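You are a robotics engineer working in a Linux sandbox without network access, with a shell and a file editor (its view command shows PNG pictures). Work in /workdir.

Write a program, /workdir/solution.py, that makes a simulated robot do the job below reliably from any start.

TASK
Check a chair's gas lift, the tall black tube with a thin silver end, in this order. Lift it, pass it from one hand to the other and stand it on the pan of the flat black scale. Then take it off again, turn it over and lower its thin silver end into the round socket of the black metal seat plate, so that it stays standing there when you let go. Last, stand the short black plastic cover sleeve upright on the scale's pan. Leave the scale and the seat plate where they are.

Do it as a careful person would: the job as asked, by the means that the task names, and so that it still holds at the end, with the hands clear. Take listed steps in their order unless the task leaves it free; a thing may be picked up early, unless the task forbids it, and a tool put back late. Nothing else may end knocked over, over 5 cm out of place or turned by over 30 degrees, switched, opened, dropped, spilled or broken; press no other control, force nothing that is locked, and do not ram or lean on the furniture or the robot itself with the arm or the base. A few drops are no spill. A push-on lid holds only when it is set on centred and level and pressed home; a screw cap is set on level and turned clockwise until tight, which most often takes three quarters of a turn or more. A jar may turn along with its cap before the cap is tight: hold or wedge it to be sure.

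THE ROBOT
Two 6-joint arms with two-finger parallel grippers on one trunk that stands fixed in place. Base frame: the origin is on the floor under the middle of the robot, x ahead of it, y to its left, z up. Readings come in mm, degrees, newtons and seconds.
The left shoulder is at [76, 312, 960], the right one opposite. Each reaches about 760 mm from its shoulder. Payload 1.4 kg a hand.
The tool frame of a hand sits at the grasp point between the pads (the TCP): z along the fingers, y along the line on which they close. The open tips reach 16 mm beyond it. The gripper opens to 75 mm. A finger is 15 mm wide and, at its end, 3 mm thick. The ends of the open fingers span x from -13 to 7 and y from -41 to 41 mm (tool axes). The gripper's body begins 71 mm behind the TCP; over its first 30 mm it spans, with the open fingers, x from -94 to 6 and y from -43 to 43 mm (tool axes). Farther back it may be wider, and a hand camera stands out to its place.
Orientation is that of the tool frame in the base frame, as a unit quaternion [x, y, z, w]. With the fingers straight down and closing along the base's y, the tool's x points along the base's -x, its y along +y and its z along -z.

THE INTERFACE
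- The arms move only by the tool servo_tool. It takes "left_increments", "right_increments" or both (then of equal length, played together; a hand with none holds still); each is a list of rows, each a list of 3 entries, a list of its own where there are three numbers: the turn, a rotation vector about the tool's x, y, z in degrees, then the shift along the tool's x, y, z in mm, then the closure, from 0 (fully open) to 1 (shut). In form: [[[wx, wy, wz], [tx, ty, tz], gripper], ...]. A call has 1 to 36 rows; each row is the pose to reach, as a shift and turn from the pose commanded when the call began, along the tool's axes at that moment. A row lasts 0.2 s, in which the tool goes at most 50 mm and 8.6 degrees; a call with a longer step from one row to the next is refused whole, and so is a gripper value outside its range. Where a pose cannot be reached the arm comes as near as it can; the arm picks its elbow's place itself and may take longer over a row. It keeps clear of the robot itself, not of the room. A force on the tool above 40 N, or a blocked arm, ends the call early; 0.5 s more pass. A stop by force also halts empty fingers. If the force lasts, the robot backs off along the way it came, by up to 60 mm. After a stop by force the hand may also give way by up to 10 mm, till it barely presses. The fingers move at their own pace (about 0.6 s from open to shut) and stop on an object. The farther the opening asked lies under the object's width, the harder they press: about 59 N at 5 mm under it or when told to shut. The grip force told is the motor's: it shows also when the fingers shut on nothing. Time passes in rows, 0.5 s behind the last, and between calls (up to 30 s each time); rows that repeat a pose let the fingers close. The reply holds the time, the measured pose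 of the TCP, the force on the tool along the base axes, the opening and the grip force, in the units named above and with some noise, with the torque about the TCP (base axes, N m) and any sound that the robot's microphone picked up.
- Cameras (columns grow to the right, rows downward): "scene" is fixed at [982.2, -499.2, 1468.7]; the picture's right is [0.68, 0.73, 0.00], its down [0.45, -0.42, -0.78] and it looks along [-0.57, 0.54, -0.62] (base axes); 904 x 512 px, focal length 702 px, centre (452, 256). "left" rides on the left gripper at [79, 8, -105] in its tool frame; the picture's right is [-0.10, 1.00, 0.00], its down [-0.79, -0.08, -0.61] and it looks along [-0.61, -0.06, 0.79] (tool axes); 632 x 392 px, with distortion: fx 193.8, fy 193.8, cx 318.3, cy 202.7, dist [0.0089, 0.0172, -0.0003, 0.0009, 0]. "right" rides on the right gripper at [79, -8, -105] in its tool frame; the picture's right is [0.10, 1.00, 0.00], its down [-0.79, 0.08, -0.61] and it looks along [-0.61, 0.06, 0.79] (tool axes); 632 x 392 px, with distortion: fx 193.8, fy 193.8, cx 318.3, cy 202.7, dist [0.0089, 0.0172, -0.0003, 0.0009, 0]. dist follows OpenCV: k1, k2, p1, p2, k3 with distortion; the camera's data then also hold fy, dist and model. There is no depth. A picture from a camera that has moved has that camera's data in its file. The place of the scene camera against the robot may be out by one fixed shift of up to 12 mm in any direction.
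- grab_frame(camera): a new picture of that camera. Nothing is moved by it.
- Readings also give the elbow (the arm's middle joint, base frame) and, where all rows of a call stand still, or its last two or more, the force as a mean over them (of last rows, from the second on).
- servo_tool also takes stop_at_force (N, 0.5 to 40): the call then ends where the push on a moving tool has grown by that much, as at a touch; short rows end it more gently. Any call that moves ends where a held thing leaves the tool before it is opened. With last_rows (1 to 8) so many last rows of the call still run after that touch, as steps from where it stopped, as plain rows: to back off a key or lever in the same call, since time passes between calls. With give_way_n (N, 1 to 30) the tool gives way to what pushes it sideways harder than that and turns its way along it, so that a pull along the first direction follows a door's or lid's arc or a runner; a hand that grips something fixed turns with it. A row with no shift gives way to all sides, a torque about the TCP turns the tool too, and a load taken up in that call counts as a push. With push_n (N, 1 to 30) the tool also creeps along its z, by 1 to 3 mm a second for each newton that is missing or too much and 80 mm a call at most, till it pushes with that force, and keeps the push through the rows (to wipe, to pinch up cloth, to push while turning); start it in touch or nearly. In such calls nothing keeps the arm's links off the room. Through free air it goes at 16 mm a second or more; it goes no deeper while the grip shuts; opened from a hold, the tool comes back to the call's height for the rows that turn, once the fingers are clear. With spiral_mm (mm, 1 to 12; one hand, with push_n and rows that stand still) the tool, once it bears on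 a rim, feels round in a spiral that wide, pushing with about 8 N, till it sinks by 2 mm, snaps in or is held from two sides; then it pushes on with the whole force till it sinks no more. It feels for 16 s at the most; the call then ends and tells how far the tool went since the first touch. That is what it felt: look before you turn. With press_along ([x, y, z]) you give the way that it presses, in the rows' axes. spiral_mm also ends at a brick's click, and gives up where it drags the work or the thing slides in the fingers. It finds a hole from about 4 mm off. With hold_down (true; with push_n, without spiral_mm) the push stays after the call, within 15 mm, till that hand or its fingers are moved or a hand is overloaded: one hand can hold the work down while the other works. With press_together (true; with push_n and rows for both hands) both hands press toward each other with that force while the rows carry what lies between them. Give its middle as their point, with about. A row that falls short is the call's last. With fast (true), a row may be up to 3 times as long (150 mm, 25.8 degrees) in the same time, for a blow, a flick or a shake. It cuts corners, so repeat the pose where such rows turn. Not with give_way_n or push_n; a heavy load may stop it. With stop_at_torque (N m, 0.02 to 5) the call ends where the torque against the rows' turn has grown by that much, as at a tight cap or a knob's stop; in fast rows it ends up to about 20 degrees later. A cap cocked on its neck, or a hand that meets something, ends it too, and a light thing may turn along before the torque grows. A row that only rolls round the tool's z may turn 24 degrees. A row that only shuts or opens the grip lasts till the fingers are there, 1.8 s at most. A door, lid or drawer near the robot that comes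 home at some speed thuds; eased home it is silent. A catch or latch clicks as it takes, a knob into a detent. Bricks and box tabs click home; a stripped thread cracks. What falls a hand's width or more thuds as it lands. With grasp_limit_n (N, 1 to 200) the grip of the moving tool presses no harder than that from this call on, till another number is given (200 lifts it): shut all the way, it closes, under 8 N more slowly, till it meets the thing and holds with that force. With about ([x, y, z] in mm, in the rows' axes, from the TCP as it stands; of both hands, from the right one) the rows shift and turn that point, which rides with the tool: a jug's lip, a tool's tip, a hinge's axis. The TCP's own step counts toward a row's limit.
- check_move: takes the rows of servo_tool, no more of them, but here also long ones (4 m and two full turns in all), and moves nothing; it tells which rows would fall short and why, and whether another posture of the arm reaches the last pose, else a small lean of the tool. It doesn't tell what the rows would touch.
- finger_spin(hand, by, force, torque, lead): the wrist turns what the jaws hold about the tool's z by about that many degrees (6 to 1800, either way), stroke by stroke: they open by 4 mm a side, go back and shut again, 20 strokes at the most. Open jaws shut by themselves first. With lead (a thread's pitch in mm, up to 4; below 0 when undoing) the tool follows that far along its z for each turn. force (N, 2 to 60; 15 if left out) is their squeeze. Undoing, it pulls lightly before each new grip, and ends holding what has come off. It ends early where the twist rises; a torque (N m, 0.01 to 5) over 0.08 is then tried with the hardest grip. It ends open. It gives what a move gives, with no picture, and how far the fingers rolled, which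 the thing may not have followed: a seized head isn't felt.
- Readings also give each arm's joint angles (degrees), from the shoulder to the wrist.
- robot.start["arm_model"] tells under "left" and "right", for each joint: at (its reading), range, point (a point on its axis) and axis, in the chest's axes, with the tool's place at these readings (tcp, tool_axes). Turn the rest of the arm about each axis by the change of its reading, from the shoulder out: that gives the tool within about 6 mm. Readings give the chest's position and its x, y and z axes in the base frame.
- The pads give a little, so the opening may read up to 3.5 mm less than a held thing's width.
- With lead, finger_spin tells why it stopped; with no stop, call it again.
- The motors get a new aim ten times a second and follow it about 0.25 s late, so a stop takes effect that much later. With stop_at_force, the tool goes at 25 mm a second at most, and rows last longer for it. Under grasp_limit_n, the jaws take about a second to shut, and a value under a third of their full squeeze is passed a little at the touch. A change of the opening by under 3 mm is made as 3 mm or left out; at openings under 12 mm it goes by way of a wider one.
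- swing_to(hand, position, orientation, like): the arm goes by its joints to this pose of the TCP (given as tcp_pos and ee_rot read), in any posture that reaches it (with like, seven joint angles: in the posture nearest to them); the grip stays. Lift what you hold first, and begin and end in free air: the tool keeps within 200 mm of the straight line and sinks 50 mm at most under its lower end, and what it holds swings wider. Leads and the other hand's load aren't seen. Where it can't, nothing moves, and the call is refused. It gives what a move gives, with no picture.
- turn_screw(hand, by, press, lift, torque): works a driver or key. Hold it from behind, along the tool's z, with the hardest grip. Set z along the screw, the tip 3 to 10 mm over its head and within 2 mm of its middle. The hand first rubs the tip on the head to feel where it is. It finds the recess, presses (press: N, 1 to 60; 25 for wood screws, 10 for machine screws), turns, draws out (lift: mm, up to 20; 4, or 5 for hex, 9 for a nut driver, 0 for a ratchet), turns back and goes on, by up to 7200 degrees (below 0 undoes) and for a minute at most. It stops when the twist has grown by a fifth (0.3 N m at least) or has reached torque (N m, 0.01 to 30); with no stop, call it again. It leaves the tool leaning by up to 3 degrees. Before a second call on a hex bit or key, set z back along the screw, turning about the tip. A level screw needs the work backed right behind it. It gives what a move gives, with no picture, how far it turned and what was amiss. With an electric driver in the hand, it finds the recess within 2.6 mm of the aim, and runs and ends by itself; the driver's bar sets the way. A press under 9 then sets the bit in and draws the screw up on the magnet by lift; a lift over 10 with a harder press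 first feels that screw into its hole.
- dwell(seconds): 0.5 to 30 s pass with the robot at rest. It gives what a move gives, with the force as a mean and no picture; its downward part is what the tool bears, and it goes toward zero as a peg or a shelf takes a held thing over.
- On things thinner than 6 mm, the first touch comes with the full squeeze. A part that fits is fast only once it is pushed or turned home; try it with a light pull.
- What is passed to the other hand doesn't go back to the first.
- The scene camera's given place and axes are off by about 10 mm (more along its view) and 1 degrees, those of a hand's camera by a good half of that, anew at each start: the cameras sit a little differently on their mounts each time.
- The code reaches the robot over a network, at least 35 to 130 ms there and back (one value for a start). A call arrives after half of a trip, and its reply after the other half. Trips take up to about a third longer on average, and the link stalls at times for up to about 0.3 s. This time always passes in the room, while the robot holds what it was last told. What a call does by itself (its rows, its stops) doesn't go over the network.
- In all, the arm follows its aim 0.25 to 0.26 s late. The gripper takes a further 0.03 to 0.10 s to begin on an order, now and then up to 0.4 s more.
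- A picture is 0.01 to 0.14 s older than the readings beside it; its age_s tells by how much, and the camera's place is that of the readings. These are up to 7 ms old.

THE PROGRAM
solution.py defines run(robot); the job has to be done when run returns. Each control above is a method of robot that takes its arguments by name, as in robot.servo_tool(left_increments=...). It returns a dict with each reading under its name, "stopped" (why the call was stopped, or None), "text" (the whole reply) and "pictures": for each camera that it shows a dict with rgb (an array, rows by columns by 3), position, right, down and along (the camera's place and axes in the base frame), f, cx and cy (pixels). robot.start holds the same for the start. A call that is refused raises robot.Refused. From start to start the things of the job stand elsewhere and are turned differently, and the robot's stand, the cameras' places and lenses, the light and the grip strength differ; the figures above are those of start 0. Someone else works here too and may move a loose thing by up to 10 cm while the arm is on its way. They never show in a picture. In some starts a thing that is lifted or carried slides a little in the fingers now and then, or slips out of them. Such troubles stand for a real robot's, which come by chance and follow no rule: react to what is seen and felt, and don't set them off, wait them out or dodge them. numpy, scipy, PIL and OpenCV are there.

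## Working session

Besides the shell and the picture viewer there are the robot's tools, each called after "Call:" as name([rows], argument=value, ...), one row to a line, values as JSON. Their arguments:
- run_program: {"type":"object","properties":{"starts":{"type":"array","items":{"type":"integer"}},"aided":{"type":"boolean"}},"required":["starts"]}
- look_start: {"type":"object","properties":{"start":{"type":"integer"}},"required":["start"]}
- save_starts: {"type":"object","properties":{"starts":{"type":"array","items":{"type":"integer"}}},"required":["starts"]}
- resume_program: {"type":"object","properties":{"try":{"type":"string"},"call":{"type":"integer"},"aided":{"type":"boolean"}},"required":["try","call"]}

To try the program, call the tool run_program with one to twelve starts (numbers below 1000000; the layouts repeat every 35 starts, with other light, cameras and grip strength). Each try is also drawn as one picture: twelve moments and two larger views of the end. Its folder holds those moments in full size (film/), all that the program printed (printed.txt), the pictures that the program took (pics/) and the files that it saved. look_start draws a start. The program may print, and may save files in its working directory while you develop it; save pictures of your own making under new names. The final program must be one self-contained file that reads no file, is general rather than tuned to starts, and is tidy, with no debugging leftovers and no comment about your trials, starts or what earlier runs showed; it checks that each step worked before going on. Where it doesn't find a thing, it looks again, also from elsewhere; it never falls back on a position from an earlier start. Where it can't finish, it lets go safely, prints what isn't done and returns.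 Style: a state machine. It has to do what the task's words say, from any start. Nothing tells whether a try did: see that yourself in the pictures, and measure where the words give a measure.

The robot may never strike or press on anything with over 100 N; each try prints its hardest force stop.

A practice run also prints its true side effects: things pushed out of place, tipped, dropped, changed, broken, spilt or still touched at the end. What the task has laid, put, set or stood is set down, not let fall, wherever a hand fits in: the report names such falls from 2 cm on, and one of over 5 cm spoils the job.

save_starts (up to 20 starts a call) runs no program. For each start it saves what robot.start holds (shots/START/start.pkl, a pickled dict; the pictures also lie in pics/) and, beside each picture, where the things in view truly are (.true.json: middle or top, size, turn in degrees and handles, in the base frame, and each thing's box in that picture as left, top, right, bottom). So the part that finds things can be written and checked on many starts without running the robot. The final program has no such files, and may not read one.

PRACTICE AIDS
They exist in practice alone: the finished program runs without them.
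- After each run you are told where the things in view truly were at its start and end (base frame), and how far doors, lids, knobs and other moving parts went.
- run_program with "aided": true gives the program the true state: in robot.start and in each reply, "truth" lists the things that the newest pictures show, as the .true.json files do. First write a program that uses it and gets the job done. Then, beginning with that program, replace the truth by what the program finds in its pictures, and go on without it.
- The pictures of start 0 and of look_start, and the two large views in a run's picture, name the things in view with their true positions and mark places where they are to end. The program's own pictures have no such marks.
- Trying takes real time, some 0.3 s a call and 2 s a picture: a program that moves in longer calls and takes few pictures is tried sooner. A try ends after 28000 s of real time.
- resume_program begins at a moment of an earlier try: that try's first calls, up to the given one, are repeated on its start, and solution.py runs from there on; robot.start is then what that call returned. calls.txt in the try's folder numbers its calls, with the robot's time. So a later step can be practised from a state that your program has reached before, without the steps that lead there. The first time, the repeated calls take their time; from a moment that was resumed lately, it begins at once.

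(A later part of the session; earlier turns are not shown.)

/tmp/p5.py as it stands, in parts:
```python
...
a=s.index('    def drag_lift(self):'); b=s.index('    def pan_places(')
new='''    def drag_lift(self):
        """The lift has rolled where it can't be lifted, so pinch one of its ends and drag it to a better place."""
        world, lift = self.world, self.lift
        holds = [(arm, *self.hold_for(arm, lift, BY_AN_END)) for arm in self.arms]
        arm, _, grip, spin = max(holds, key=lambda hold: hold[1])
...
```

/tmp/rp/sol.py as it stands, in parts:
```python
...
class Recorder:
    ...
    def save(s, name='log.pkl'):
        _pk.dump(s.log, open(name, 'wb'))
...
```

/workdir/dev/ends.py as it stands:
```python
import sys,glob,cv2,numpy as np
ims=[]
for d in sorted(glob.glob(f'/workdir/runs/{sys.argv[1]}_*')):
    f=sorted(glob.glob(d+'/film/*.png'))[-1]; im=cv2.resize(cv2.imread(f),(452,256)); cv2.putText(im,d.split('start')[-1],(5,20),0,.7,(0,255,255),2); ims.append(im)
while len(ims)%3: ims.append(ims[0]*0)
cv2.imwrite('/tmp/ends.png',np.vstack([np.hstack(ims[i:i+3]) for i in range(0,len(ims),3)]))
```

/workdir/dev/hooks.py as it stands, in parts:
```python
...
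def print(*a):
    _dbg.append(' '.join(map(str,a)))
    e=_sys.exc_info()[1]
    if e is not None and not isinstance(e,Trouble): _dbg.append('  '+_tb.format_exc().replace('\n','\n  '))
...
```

Call:
run_program(starts=[250,251,252,253,254,255,256,257,258,259,260,261], aided=false)

```text
start 250: the program ran to its end; ended at 382 s after 195 calls; force stops 0; side effects: none; picture: runs/043_start250/film.png
truly, at the start (base frame, mm): gas lift middle [463.0, 122.0, 860.0], turned -154.0 degrees; parts scale pan top [458.0, -10.0, 733.0], turned -90.0 degrees; gas lift socket top [468.0, -242.0, 746.0], turned 77.0 degrees; gas lift cover middle [633.0, 58.0, 746.0], turned 64.0 degrees; tilt tension knob middle [373.0, -221.0, 764.0], turned to 0.0 degrees (shut 0.0, open 720.0); parts scale tare button middle [354.0, -65.0, 734.0], slid to -0.0 (shut 0.0, open 2.0); seat plate middle [424.0, -232.0, 746.0], turned 77.0 degrees; parts scale middle [440.0, -10.0, 724.0], turned -90.0 degrees; height lever middle [508.0, -65.0, 746.0], turned to -0.0 degrees (shut 0.0, open 6.0); inner sleeve of the cover middle [633.0, 58.0, 762.0], slid to -0.0 (shut 0.0, open 46.0); middle sleeve of the cover middle [633.0, 58.0, 754.0], slid to -0.0 (shut 0.0, open 46.0)
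truly, at the end (base frame, mm): gas lift middle [468.0, -242.0, 889.0], turned -125.0 degrees; gas lift socket top [468.0, -242.0, 746.0], turned 77.0 degrees; gas lift cover middle [472.0, -48.0, 775.0], turned 50.0 degrees; tilt tension knob middle [373.0, -221.0, 764.0], turned to 0.0 degrees (shut 0.0, open 720.0)
truly, parts that move: tilt tension knob turns from 0 (shut) to 720 (open) degrees: 0 at the start, 0 to 0 on the way, 0 at the end; parts scale tare button slides from 0 (shut) to 2 (open) mm: -0 at the start, -0 to -0 on the way, -0 at the end; height lever turns from 0 (shut) to 6 (open) degrees: -0 at the start, -0 to 1.3 on the way, -0 at the end; inner sleeve of the cover slides from 0 (shut) to 46 (open) mm: -0 at the start, -0 to 0.1 on the way, -0 at the end; middle sleeve of the cover slides from 0 (shut) to 46 (open) mm: -0 at the start, -0 to -0 on the way, -0 at the end; top drawer slides from 0 (shut) to 380 (open) mm: 0 at the start, 0 to 0 on the way, 0 at the end; pack release turns from 0 (shut) to 12 (open) degrees: -0 at the start, -0 to -0 on the way, -0 at the end
Trouble in take_cover: stopped in row 13 (left hand): the held thing left the tool; the commanded pose is now the measured one
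The gas lift is weighed and stands in the socket; the cover sleeve stands on the scale.

start 251: the program ran to its end; ended at 419 s after 212 calls; force stops 0; side effects: none; picture: runs/043_start251/film.png
truly, at the start (base frame, mm): gas lift middle [443.0, 257.0, 860.0], turned 24.0 degrees; parts scale pan top [493.0, 40.0, 733.0], turned -90.0 degrees; gas lift socket top [431.0, -276.0, 746.0], turned -79.0 degrees; gas lift cover middle [761.0, 47.0, 746.0], turned 56.0 degrees; parts scale tare button middle [389.0, -15.0, 734.0], slid to -0.0 (shut 0.0, open 2.0); parts scale middle [475.0, 40.0, 724.0], turned -90.0 degrees; seat plate middle [475.0, -268.0, 746.0], turned -79.0 degrees; tilt tension knob middle [526.0, -259.0, 764.0], turned to 0.0 degrees (shut 0.0, open 720.0)
truly, at the end (base frame, mm): gas lift middle [431.0, -276.0, 889.0], turned 78.0 degrees; parts scale pan top [493.0, 40.0, 733.0], turned -90.0 degrees; gas lift socket top [431.0, -276.0, 746.0], turned -79.0 degrees; gas lift cover middle [502.0, 34.0, 764.0], turned 39.0 degrees; height lever middle [464.0, -454.0, 746.0], turned to -0.0 degrees (shut 0.0, open 6.0)
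truly, parts that move: parts scale tare button slides from 0 (shut) to 2 (open) mm: -0 at the start, -0 to -0 on the way, -0 at the end; tilt tension knob turns from 0 (shut) to 720 (open) degrees: 0 at the start, 0 to 0 on the way, 0 at the end; height lever turns from 0 (shut) to 6 (open) degrees: -0 at the start, -0 to -0 on the way, -0 at the end; inner sleeve of the cover slides from 0 (shut) to 46 (open) mm: -0 at the start, -0 to -0 on the way, -0 at the end; middle sleeve of the cover slides from 0 (shut) to 46 (open) mm: -0 at the start, -0 to -0 on the way, -0 at the end; driver bit turns from 0 (shut) to 360 (open) degrees: -0 at the start, -0 to -0 on the way, -0 at the end; pack release turns from 0 (shut) to 12 (open) degrees: -0 at the start, -0 to -0 on the way, -0 at the end; driver trigger slides from 0 (shut) to 7 (open) mm: -0 at the start, -0 to -0 on the way, -0 at the end
Trouble in fetch_cover: stopped in row 21 (right hand): the arm was blocked; the commanded pose is now the measured one
Trouble in recover: the cover sleeve has been moved
Trouble in recover: stopped in row 15 (right hand): the arm was blocked; the commanded pose is now the measured one
The gas lift is weighed and stands in the socket; the cover sleeve stands on the scale.

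start 252: the program ran to its end; ended at 388 s after 198 calls; force stops 0; side effects: none; picture: runs/043_start252/film.png
truly, at the start (base frame, mm): gas lift middle [376.0, 109.0, 860.0], turned 81.0 degrees; parts scale pan top [458.0, -101.0, 733.0], turned -90.0 degrees; gas lift socket top [507.0, -414.0, 746.0], turned 5.0 degrees; gas lift cover middle [760.0, -120.0, 746.0], turned 128.0 degrees; parts scale tare button middle [354.0, -156.0, 734.0], slid to -0.0 (shut 0.0, open 2.0); tilt tension knob middle [499.0, -317.0, 764.0], turned to 0.0 degrees (shut 0.0, open 720.0); parts scale middle [440.0, -101.0, 724.0], turned -90.0 degrees; seat plate middle [503.0, -369.0, 746.0], turned 5.0 degrees
truly, at the end (base frame, mm): gas lift middle [507.0, -414.0, 892.0], turned -56.0 degrees; parts scale pan top [458.0, -101.0, 733.0], turned -90.0 degrees; gas lift socket top [507.0, -414.0, 746.0], turned 5.0 degrees; gas lift cover middle [467.0, -98.0, 764.0], turned 165.0 degrees; tilt tension knob middle [499.0, -317.0, 764.0], turned to 0.0 degrees (shut 0.0, open 720.0)
truly, parts that move: parts scale tare button slides from 0 (shut) to 2 (open) mm: -0 at the start, -0 to -0 on the way, -0 at the end; tilt tension knob turns from 0 (shut) to 720 (open) degrees: 0 at the start, 0 to 0 on the way, 0 at the end; inner sleeve of the cover slides from 0 (shut) to 46 (open) mm: -0 at the start, -0 to -0 on the way, -0 at the end; middle sleeve of the cover slides from 0 (shut) to 46 (open) mm: -0 at the start, -0 to -0 on the way, -0 at the end; height lever turns from 0 (shut) to 6 (open) degrees: -0 at the start, -0 to -0 on the way, -0 at the end; top drawer slides from 0 (shut) to 380 (open) mm: 0 at the start, 0 to 0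 on the way, 0 at the end; pack release turns from 0 (shut) to 12 (open) degrees: -0 at the start, -0 to -0 on the way, -0 at the end; driver bit turns from 0 (shut) to 360 (open) degrees: -0 at the start, -0 to -0 on the way, -0 at the end
The gas lift is weighed and stands in the socket; the cover sleeve stands on the scale.

start 253: the program ran to its end; ended at 366 s after 186 calls; force stops 0; side effects: none; picture: runs/043_start253/film.png
truly, at the start (base frame, mm): gas lift middle [548.0, 73.0, 860.0], turned -37.0 degrees; parts scale pan top [508.0, -112.0, 733.0], turned -90.0 degrees; gas lift socket top [575.0, -340.0, 746.0], turned 97.0 degrees; gas lift cover middle [665.0, -61.0, 746.0], turned 24.0 degrees; parts scale tare button middle [404.0, -167.0, 734.0], slid to -0.0 (shut 0.0, open 2.0); tilt tension knob middle [478.0, -353.0, 764.0], turned to 0.0 degrees (shut 0.0, open 720.0); parts scale middle [490.0, -112.0, 724.0], turned -90.0 degrees; height lever middle [551.0, -161.0, 746.0], turned to -0.0 degrees (shut 0.0, open 6.0); seat plate middle [530.0, -346.0, 746.0], turned 97.0 degrees; inner sleeve of the cover middle [665.0, -61.0, 762.0], slid to -0.0 (shut 0.0, open 46.0); middle sleeve of the cover middle [665.0, -61.0, 754.0], slid to -0.0 (shut 0.0, open 46.0)
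truly, at the end (base frame, mm): gas lift middle [575.0, -340.0, 891.0], turned 100.0 degrees; parts scale pan top [508.0, -112.0, 733.0], turned -90.0 degrees; gas lift socket top [575.0, -340.0, 746.0], turned 97.0 degrees; gas lift cover middle [492.0, -101.0, 764.0], turned 11.0 degrees; tilt tension knob middle [478.0, -353.0, 764.0], turned to 0.0 degrees (shut 0.0, open 720.0)
truly, parts that move: parts scale tare button slides from 0 (shut) to 2 (open) mm: -0 at the start, -0 to -0 on the way, -0 at the end; tilt tension knob turns from 0 (shut) to 720 (open) degrees: 0 at the start, 0 to 0 on the way, 0 at the end; height lever turns from 0 (shut) to 6 (open) degrees: -0 at the start, -0 to -0 on the way, -0 at the end; inner sleeve of the cover slides from 0 (shut) to 46 (open) mm: -0 at the start, -0 to -0 on the way, -0 at the end; middle sleeve of the cover slides from 0 (shut) to 46 (open) mm: -0 at the start, -0 to -0 on the way, -0 at the end; top drawer slides from 0 (shut) to 380 (open) mm: 0 at the start, 0 to 0 on the way, 0 at the end; middle drawer slides from 0 (shut) to 380 (open) mm: 0 at the start, 0 to 0 on the way, 0 at the end; pack release turns from 0 (shut) to 12 (open) degrees: -0 at the start, -0 to -0 on the way, -0 at the end
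The gas lift is weighed and stands in the socket; the cover sleeve stands on the scale.

start 254: the program ran to its end; ended at 417 s after 197 calls; force stops 0; side effects: none; picture: runs/043_start254/film.png
truly, at the start (base frame, mm): gas lift middle [522.0, 141.0, 860.0], turned 66.0 degrees; parts scale pan top [542.0, -10.0, 733.0], turned -90.0 degrees; gas lift socket top [435.0, -271.0, 746.0], turned -112.0 degrees; gas lift cover middle [759.0, -15.0, 746.0], turned 162.0 degrees; parts scale tare button middle [438.0, -65.0, 734.0], slid to -0.0 (shut 0.0, open 2.0); seat plate middle [477.0, -288.0, 746.0], turned -112.0 degrees; tilt tension knob middle [525.0, -308.0, 764.0], turned to 0.0 degrees (shut 0.0, open 720.0); height lever middle [367.0, -439.0, 746.0], turned to -0.0 degrees (shut 0.0, open 6.0); parts scale middle [524.0, -10.0, 724.0], turned -90.0 degrees
truly, at the end (base frame, mm): gas lift middle [435.0, -271.0, 892.0], turned 9.0 degrees; gas lift socket top [435.0, -271.0, 746.0], turned -112.0 degrees; gas lift cover middle [549.0, -16.0, 764.0], turned 153.0 degrees; height lever middle [367.0, -439.0, 746.0], turned to -0.0 degrees (shut 0.0, open 6.0)
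truly, parts that move: parts scale tare button slides from 0 (shut) to 2 (open) mm: -0 at the start, -0 to -0 on the way, -0 at the end; tilt tension knob turns from 0 (shut) to 720 (open) degrees: 0 at the start, 0 to 0 on the way, 0 at the end; height lever turns from 0 (shut) to 6 (open) degrees: -0 at the start, -0 to -0 on the way, -0 at the end; inner sleeve of the cover slides from 0 (shut) to 46 (open) mm: -0 at the start, -0 to -0 on the way, -0 at the end; middle sleeve of the cover slides from 0 (shut) to 46 (open) mm: -0 at the start, -0 to -0 on the way, -0 at the end; pack release turns from 0 (shut) to 12 (open) degrees: -0 at the start, -0 to -0 on the way, -0 at the end; spray bottle trigger turns from 0 (shut) to 20 (open) degrees: -0 at the start, -0 to -0 on the way, -0 at the end
The gas lift is weighed and stands in the socket; the cover sleeve stands on the scale.

start 255: the program ran to its end; ended at 346 s after 175 calls; force stops 0; side effects: none; picture: runs/043_start255/film.png
truly, at the start (base frame, mm): gas lift middle [494.0, 146.0, 860.0], turned 127.0 degrees; parts scale pan top [534.0, -10.0, 733.0], turned -90.0 degrees; gas lift socket top [434.0, -231.0, 746.0], turned -96.0 degrees; gas lift cover middle [696.0, 37.0, 746.0], turned -74.0 degrees; parts scale tare button middle [430.0, -65.0, 734.0], slid to -0.0 (shut 0.0, open 2.0); seat plate middle [479.0, -236.0, 746.0], turned -96.0 degrees; tilt tension knob middle [531.0, -242.0, 764.0], turned to 0.0 degrees (shut 0.0, open 720.0); parts scale middle [516.0, -10.0, 724.0], turned -90.0 degrees; height lever middle [414.0, -411.0, 746.0], turned to -0.0 degrees (shut 0.0, open 6.0)
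truly, at the end (base frame, mm): gas lift middle [434.0, -231.0, 891.0], turned -69.0 degrees; gas lift socket top [434.0, -231.0, 746.0], turned -96.0 degrees; gas lift cover middle [540.0, -15.0, 764.0], turned -83.0 degrees; height lever middle [414.0, -411.0, 746.0], turned to -0.0 degrees (shut 0.0, open 6.0)
truly, parts that move: parts scale tare button slides from 0 (shut) to 2 (open) mm: -0 at the start, -0 to -0 on the way, -0 at the end; tilt tension knob turns from 0 (shut) to 720 (open) degrees: 0 at the start, 0 to 0 on the way, 0 at the end; height lever turns from 0 (shut) to 6 (open) degrees: -0 at the start, -0 to -0 on the way, -0 at the end; inner sleeve of the cover slides from 0 (shut) to 46 (open) mm: -0 at the start, -0 to -0 on the way, -0 at the end; middle sleeve of the cover slides from 0 (shut) to 46 (open) mm: -0 at the start, -0 to -0 on the way, -0 at the end; pack release turns from 0 (shut) to 12 (open) degrees: -0 at the start, -0 to -0 on the way, -0 at the end
The gas lift is weighed and stands in the socket; the cover sleeve stands on the scale.

start 256: the program ran to its end; ended at 438 s after 211 calls; force stops 0; side effects: none; picture: runs/043_start256/film.png
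truly, at the start (base frame, mm): gas lift middle [411.0, 218.0, 860.0], turned -108.0 degrees; parts scale pan top [493.0, 40.0, 733.0], turned -90.0 degrees; gas lift socket top [415.0, -256.0, 746.0], turned -16.0 degrees; gas lift cover middle [730.0, -67.0, 746.0], turned 85.0 degrees; tilt tension knob middle [443.0, -163.0, 764.0], turned to 0.0 degrees (shut 0.0, open 720.0); seat plate middle [428.0, -213.0, 746.0], turned -16.0 degrees; parts scale tare button middle [389.0, -15.0, 734.0], slid to -0.0 (shut 0.0, open 2.0); parts scale middle [475.0, 40.0, 724.0], turned -90.0 degrees; height lever middle [589.0, -307.0, 746.0], turned to -0.0 degrees (shut 0.0, open 6.0)
truly, at the end (base frame, mm): gas lift middle [415.0, -256.0, 892.0], turned -137.0 degrees; parts scale pan top [493.0, 40.0, 733.0], turned -90.0 degrees; gas lift socket top [415.0, -256.0, 746.0], turned -16.0 degrees; gas lift cover middle [500.0, 45.0, 764.0], turned 113.0 degrees
truly, parts that move: tilt tension knob turns from 0 (shut) to 720 (open) degrees: 0 at the start, 0 to 0 on the way, 0 at the end; parts scale tare button slides from 0 (shut) to 2 (open) mm: -0 at the start, -0 to -0 on the way, -0 at the end; height lever turns from 0 (shut) to 6 (open) degrees: -0 at the start, -0 to -0 on the way, -0 at the end; inner sleeve of the cover slides from 0 (shut) to 46 (open) mm: -0 at the start, -0 to -0 on the way, -0 at the end; middle sleeve of the cover slides from 0 (shut) to 46 (open) mm: -0 at the start, -0 to -0 on the way, -0 at the end; driver bit turns from 0 (shut) to 360 (open) degrees: -0 at the start, -0 to -0 on the way, -0 at the end; top drawer slides from 0 (shut) to 380 (open) mm: 0 at the start, 0 to 0 on the way, 0 at the end; pack release turns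 from 0 (shut) to 12 (open) degrees: -0 at the start, -0 to -0 on the way, -0 at the end
The gas lift is weighed and stands in the socket; the cover sleeve stands on the scale.

start 257: the program ran to its end; ended at 602 s after 283 calls; force stops 0; side effects: none; picture: runs/043_start257/film.png
truly, at the start (base frame, mm): gas lift middle [573.0, 299.0, 860.0], turned 96.0 degrees; parts scale pan top [563.0, 40.0, 733.0], turned -90.0 degrees; gas lift socket top [528.0, -289.0, 746.0], turned -26.0 degrees; gas lift cover middle [727.0, 43.0, 746.0], turned -97.0 degrees; parts scale tare button middle [459.0, -15.0, 734.0], slid to -0.0 (shut 0.0, open 2.0); tilt tension knob middle [571.0, -201.0, 764.0], turned to 0.0 degrees (shut 0.0, open 720.0); seat plate middle [548.0, -248.0, 746.0], turned -26.0 degrees; parts scale middle [545.0, 40.0, 724.0], turned -90.0 degrees
truly, at the end (base frame, mm): gas lift middle [528.0, -289.0, 892.0], turned -9.0 degrees; parts scale pan top [563.0, 40.0, 733.0], turned -90.0 degrees; gas lift socket top [528.0, -289.0, 746.0], turned -26.0 degrees; gas lift cover middle [568.0, 44.0, 764.0], turned -81.0 degrees
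truly, parts that move: parts scale tare button slides from 0 (shut) to 2 (open) mm: -0 at the start, -0 to -0 on the way, -0 at the end; tilt tension knob turns from 0 (shut) to 720 (open) degrees: 0 at the start, 0 to 0 on the way, 0 at the end; inner sleeve of the cover slides from 0 (shut) to 46 (open) mm: -0 at the start, -0 to -0 on the way, -0 at the end; middle sleeve of the cover slides from 0 (shut) to 46 (open) mm: -0 at the start, -0 to -0 on the way, -0 at the end; height lever turns from 0 (shut) to 6 (open) degrees: -0 at the start, -0 to -0 on the way, -0 at the end; driver bit turns from 0 (shut) to 360 (open) degrees: -0 at the start, -0 to -0 on the way, -0 at the end; top drawer slides from 0 (shut) to 380 (open) mm: 0 at the start, 0 to 0 on the way, 0 at the end; pack release turns from 0 (shut) to 12 (open) degrees: -0 at the start, -0 to -0 on the way, -0 at the end
The gas lift is weighed and stands in the socket; the cover sleeve stands on the scale.

start 258: the program ran to its end; ended at 470 s after 215 calls; force stops 0; side effects: none; picture: runs/043_start258/film.png
truly, at the start (base frame, mm): gas lift middle [451.0, 172.0, 860.0], turned 151.0 degrees; parts scale pan top [540.0, 40.0, 733.0], turned -90.0 degrees; gas lift socket top [514.0, -145.0, 746.0], turned -90.0 degrees; gas lift cover middle [788.0, 121.0, 746.0], turned -48.0 degrees; parts scale tare button middle [436.0, -15.0, 734.0], slid to -0.0 (shut 0.0, open 2.0); parts scale middle [522.0, 40.0, 724.0], turned -90.0 degrees; seat plate middle [559.0, -145.0, 746.0], turned -90.0 degrees; tilt tension knob middle [611.0, -145.0, 764.0], turned to 0.0 degrees (shut 0.0, open 720.0)
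truly, at the end (base frame, mm): gas lift middle [514.0, -145.0, 889.0], turned -53.0 degrees; parts scale pan top [540.0, 40.0, 733.0], turned -90.0 degrees; gas lift socket top [514.0, -145.0, 746.0], turned -90.0 degrees; gas lift cover middle [548.0, 36.0, 764.0], turned -73.0 degrees
truly, parts that move: parts scale tare button slides from 0 (shut) to 2 (open) mm: -0 at the start, -0 to -0 on the way, -0 at the end; tilt tension knob turns from 0 (shut) to 720 (open) degrees: 0 at the start, 0 to 0 on the way, 0 at the end; height lever turns from 0 (shut) to 6 (open) degrees: -0 at the start, -0 to -0 on the way, -0 at the end; inner sleeve of the cover slides from 0 (shut) to 46 (open) mm: -0 at the start, -0 to -0 on the way, -0 at the end; middle sleeve of the cover slides from 0 (shut) to 46 (open) mm: -0 at the start, -0 to -0 on the way, -0 at the end; driver bit turns from 0 (shut) to 360 (open) degrees: -0 at the start, -0 to -0 on the way, -0 at the end; pack release turns from 0 (shut) to 12 (open) degrees: -0 at the start, -0 to -0 on the way, -0 at the end; spray bottle trigger turns from 0 (shut) to 20 (open) degrees: -0 at the start, -0 to -0 on the way, -0 at the end
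The gas lift is weighed and stands in the socket; the cover sleeve stands on the scale.

start 259: the program ran to its end; ended at 502 s after 259 calls; force stops 0; side effects: none; picture: runs/043_start259/film.png
truly, at the start (base frame, mm): gas lift middle [438.0, 156.0, 860.0], turned 144.0 degrees; parts scale pan top [458.0, -92.0, 733.0], turned -90.0 degrees; gas lift socket top [476.0, -309.0, 746.0], turned 108.0 degrees; gas lift cover middle [725.0, -87.0, 746.0], turned -169.0 degrees; parts scale tare button middle [354.0, -147.0, 734.0], slid to -0.0 (shut 0.0, open 2.0); tilt tension knob middle [383.0, -339.0, 764.0], turned to 0.0 degrees (shut 0.0, open 720.0); height lever middle [420.0, -137.0, 746.0], turned to -0.0 degrees (shut 0.0, open 6.0); seat plate middle [433.0, -323.0, 746.0], turned 108.0 degrees; parts scale middle [440.0, -92.0, 724.0], turned -90.0 degrees
truly, at the end (base frame, mm): gas lift middle [475.0, -309.0, 889.0], turned -65.0 degrees; parts scale pan top [458.0, -92.0, 733.0], turned -90.0 degrees; gas lift socket top [475.0, -309.0, 746.0], turned 108.0 degrees; gas lift cover middle [487.0, -87.0, 764.0], turned -149.0 degrees; tilt tension knob middle [383.0, -339.0, 764.0], turned to 0.0 degrees (shut 0.0, open 720.0); seat plate middle [433.0, -323.0, 746.0], turned 108.0 degrees
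truly, parts that move: parts scale tare button slides from 0 (shut) to 2 (open) mm: -0 at the start, -0 to -0 on the way, -0 at the end; tilt tension knob turns from 0 (shut) to 720 (open) degrees: 0 at the start, 0 to 0 on the way, 0 at the end; height lever turns from 0 (shut) to 6 (open) degrees: -0 at the start, -0 to -0 on the way, -0 at the end; inner sleeve of the cover slides from 0 (shut) to 46 (open) mm: -0 at the start, -0 to -0 on the way, -0 at the end; middle sleeve of the cover slides from 0 (shut) to 46 (open) mm: -0 at the start, -0 to -0 on the way, -0 at the end; top drawer slides from 0 (shut) to 380 (open) mm: 0 at the start, 0 to 0 on the way, 0 at the end; pack release turns from 0 (shut) to 12 (open) degrees: -0 at the start, -0 to -0 on the way, -0 at the end; driver bit turns from 0 (shut) to 360 (open) degrees: -0 at the start, -0 to -0 on the way, -0 at the end
The gas lift is weighed and stands in the socket; the cover sleeve stands on the scale.

start 260: the program ran to its end; ended at 400 s after 193 calls; force stops 0; side effects: none; picture: runs/043_start260/film.png
truly, at the start (base frame, mm): gas lift middle [330.0, 20.0, 860.0], turned -78.0 degrees; parts scale pan top [522.0, -15.0, 733.0], turned -45.0 degrees; gas lift socket top [774.0, -255.0, 746.0], turned 37.0 degrees; gas lift cover middle [705.0, 258.0, 746.0], turned 5.0 degrees; parts scale tare button middle [487.0, -128.0, 734.0], slid to -0.0 (shut 0.0, open 2.0); parts scale middle [509.0, -28.0, 724.0], turned -45.0 degrees; short screw middle [442.0, 462.0, 790.0], turned -60.0 degrees; short screw middle [553.0, 418.0, 790.0], turned -60.0 degrees
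truly, at the end (base frame, mm): gas lift middle [773.0, -255.0, 890.0], turned 117.0 degrees; gas lift socket top [773.0, -255.0, 746.0], turned 37.0 degrees; gas lift cover middle [526.0, -20.0, 764.0], turned -27.0 degrees; long screw middle [277.0, 567.0, 786.0], turned -60.0 degrees; short screw middle [442.0, 462.0, 790.0], turned -60.0 degrees; long screw middle [371.0, 633.0, 800.0], turned 145.0 degrees; short screw middle [553.0, 418.0, 790.0], turned -60.0 degrees
truly, parts that move: parts scale tare button slides from 0 (shut) to 2 (open) mm: -0 at the start, -0 to -0 on the way, -0 at the end; tilt tension knob turns from 0 (shut) to 720 (open) degrees: 0 at the start, 0 to 0 on the way, 0 at the end; inner sleeve of the cover slides from 0 (shut) to 46 (open) mm: -0 at the start, -0 to -0 on the way, -0 at the end; middle sleeve of the cover slides from 0 (shut) to 46 (open) mm: -0 at the start, -0 to -0 on the way, -0 at the end; height lever turns from 0 (shut) to 6 (open) degrees: -0 at the start, -0 to -0 on the way, -0 at the end; driver bit turns from 0 (shut) to 360 (open) degrees: -0 at the start, -0 to -0 on the way, -0 at the end; driver trigger slides from 0 (shut) to 7 (open) mm: -0 at the start, -0 to -0 on the way, -0 at the end; pack release turns from 0 (shut) to 12 (open) degrees: -0 at the start, -0 to -0 on the way, -0 at the end
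The gas lift is weighed and stands in the socket; the cover sleeve stands on the scale.

start 261: the program ran to its end; ended at 345 s after 175 calls; force stops 0; side effects: none; picture: runs/043_start261/film.png
truly, at the start (base frame, mm): gas lift middle [443.0, 188.0, 860.0], turned -43.0 degrees; parts scale pan top [489.0, 40.0, 733.0], turned -90.0 degrees; gas lift socket top [482.0, -272.0, 746.0], turned -9.0 degrees; gas lift cover middle [720.0, 35.0, 746.0], turned 145.0 degrees; parts scale tare button middle [385.0, -15.0, 734.0], slid to -0.0 (shut 0.0, open 2.0); tilt tension knob middle [497.0, -176.0, 764.0], turned to 0.0 degrees (shut 0.0, open 720.0); seat plate middle [489.0, -227.0, 746.0], turned -9.0 degrees; parts scale middle [471.0, 40.0, 724.0], turned -90.0 degrees
truly, at the end (base frame, mm): gas lift middle [482.0, -272.0, 889.0], turned 163.0 degrees; parts scale pan top [489.0, 40.0, 733.0], turned -90.0 degrees; gas lift socket top [482.0, -272.0, 746.0], turned -9.0 degrees; gas lift cover middle [497.0, 33.0, 764.0], turned 138.0 degrees
truly, parts that move: parts scale tare button slides from 0 (shut) to 2 (open) mm: -0 at the start, -0 to -0 on the way, -0 at the end; tilt tension knob turns from 0 (shut) to 720 (open) degrees: 0 at the start, 0 to 0 on the way, 0 at the end; height lever turns from 0 (shut) to 6 (open) degrees: -0 at the start, -0 to -0 on the way, -0 at the end; inner sleeve of the cover slides from 0 (shut) to 46 (open) mm: -0 at the start, -0 to -0 on the way, -0 at the end; middle sleeve of the cover slides from 0 (shut) to 46 (open) mm: -0 at the start, -0 to -0 on the way, -0 at the end; driver bit turns from 0 (shut) to 360 (open) degrees: -0 at the start, -0 to -0 on the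 way, -0 at the end; pack release turns from 0 (shut) to 12 (open) degrees: -0 at the start, -0 to -0 on the way, -0 at the end; direction slide slides from 0 (shut) to 12 (open) mm: 0 at the start, 0 to 0 on the way, 0 at the end
The gas lift is weighed and stands in the socket; the cover sleeve stands on the scale.
```

```bash
cd /workdir && cmp solution.py dev/final_043.py && ls runs/043_start250 runs/043_start250/film && ls runs/043_start250/pics | tail -30 && cat runs/043_start250/printed.txt && python3 dev/ends.py 043
```

```text
runs/043_start250:
calls.txt
film
film.png
pics
printed.txt
solution.py

runs/043_start250/film:
00_0s.png
01_24s.png
02_63s.png
03_96s.png
04_129s.png
05_175s.png
06_245s.png
07_280s.png
08_307s.png
09_329s.png
10_369s.png
11_382s.png
190_scene.json
190_scene.png
191_left.json
191_left.png
193_scene.json
193_scene.png
194_left.json
194_left.png
198_scene.json
198_scene.png
199_left.json
199_left.png
203_scene.json
203_scene.png
204_left.json
204_left.png
205_scene.json
205_scene.png
206_left.json
206_left.png
207_scene.json
207_scene.png
208_left.json
208_left.png
211_scene.json
211_scene.png
212_left.json
212_left.png
213_right.json
213_right.png
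Trouble in take_cover: stopped in row 13 (left hand): the held thing left the tool; the commanded pose is now the measured one
The gas lift is weighed and stands in the socket; the cover sleeve stands on the scale.
```

View /workdir/runs/043_start250/film.png

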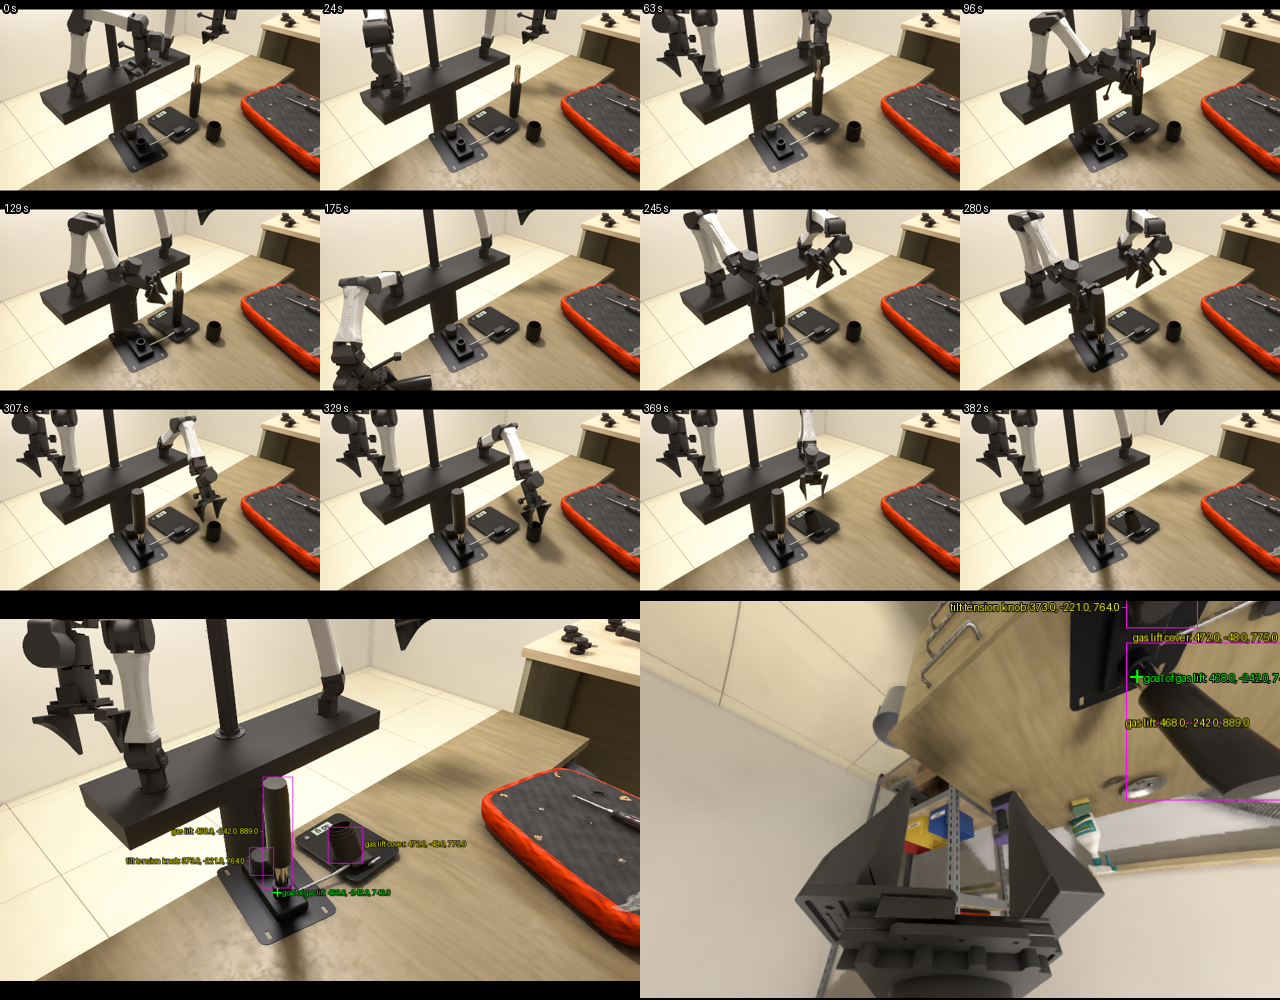

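```bash
cd /workdir && python3 - <<'E'
from PIL import Image
fs=['runs/043_start250/film/00_0s.png','runs/043_start250/film/04_129s.png','runs/043_start250/film/10_369s.png','runs/043_start250/film/11_382s.png']
ims=[Image.open(f).convert('RGB') for f in fs]
print(ims[0].size)
W,H=ims[0].size
s=W/904
out=Image.new('RGB',(1200,900))
for i,im in enumerate(ims):
    out.paste(im.crop((int(370*s),int(215*s*H/W*904/512),int(610*s),int(395*s*H/W*904/512))).resize((600,450),Image.LANCZOS).point(lambda v:int(255*(v/255)**0.6)),((i%2)*600,(i//2)*450))
out.save('/tmp/a.png')
E
ls runs/043_start250/pics | wc -l; tail -22 runs/043_start250/calls.txt | cut -c1-200
```

```text
(640, 400)
230
174 343.9 s servo_tool
175 343.9 s grab_frame
176 344.0 s grab_frame
177 353.6 s servo_tool
178 354.8 s servo_tool
179 357.1 s servo_tool
180 357.2 s grab_frame
181 357.2 s grab_frame
182 363.7 s servo_tool
183 365.6 s servo_tool
184 369.4 s servo_tool
185 369.4 s grab_frame
186 369.5 s grab_frame
187 370.7 s grab_frame
188 370.7 s grab_frame
189 371.9 s grab_frame
190 372.0 s grab_frame
191 381.0 s servo_tool
192 381.7 s servo_tool
193 381.8 s grab_frame
194 381.8 s grab_frame
195 381.9 s grab_frame
```

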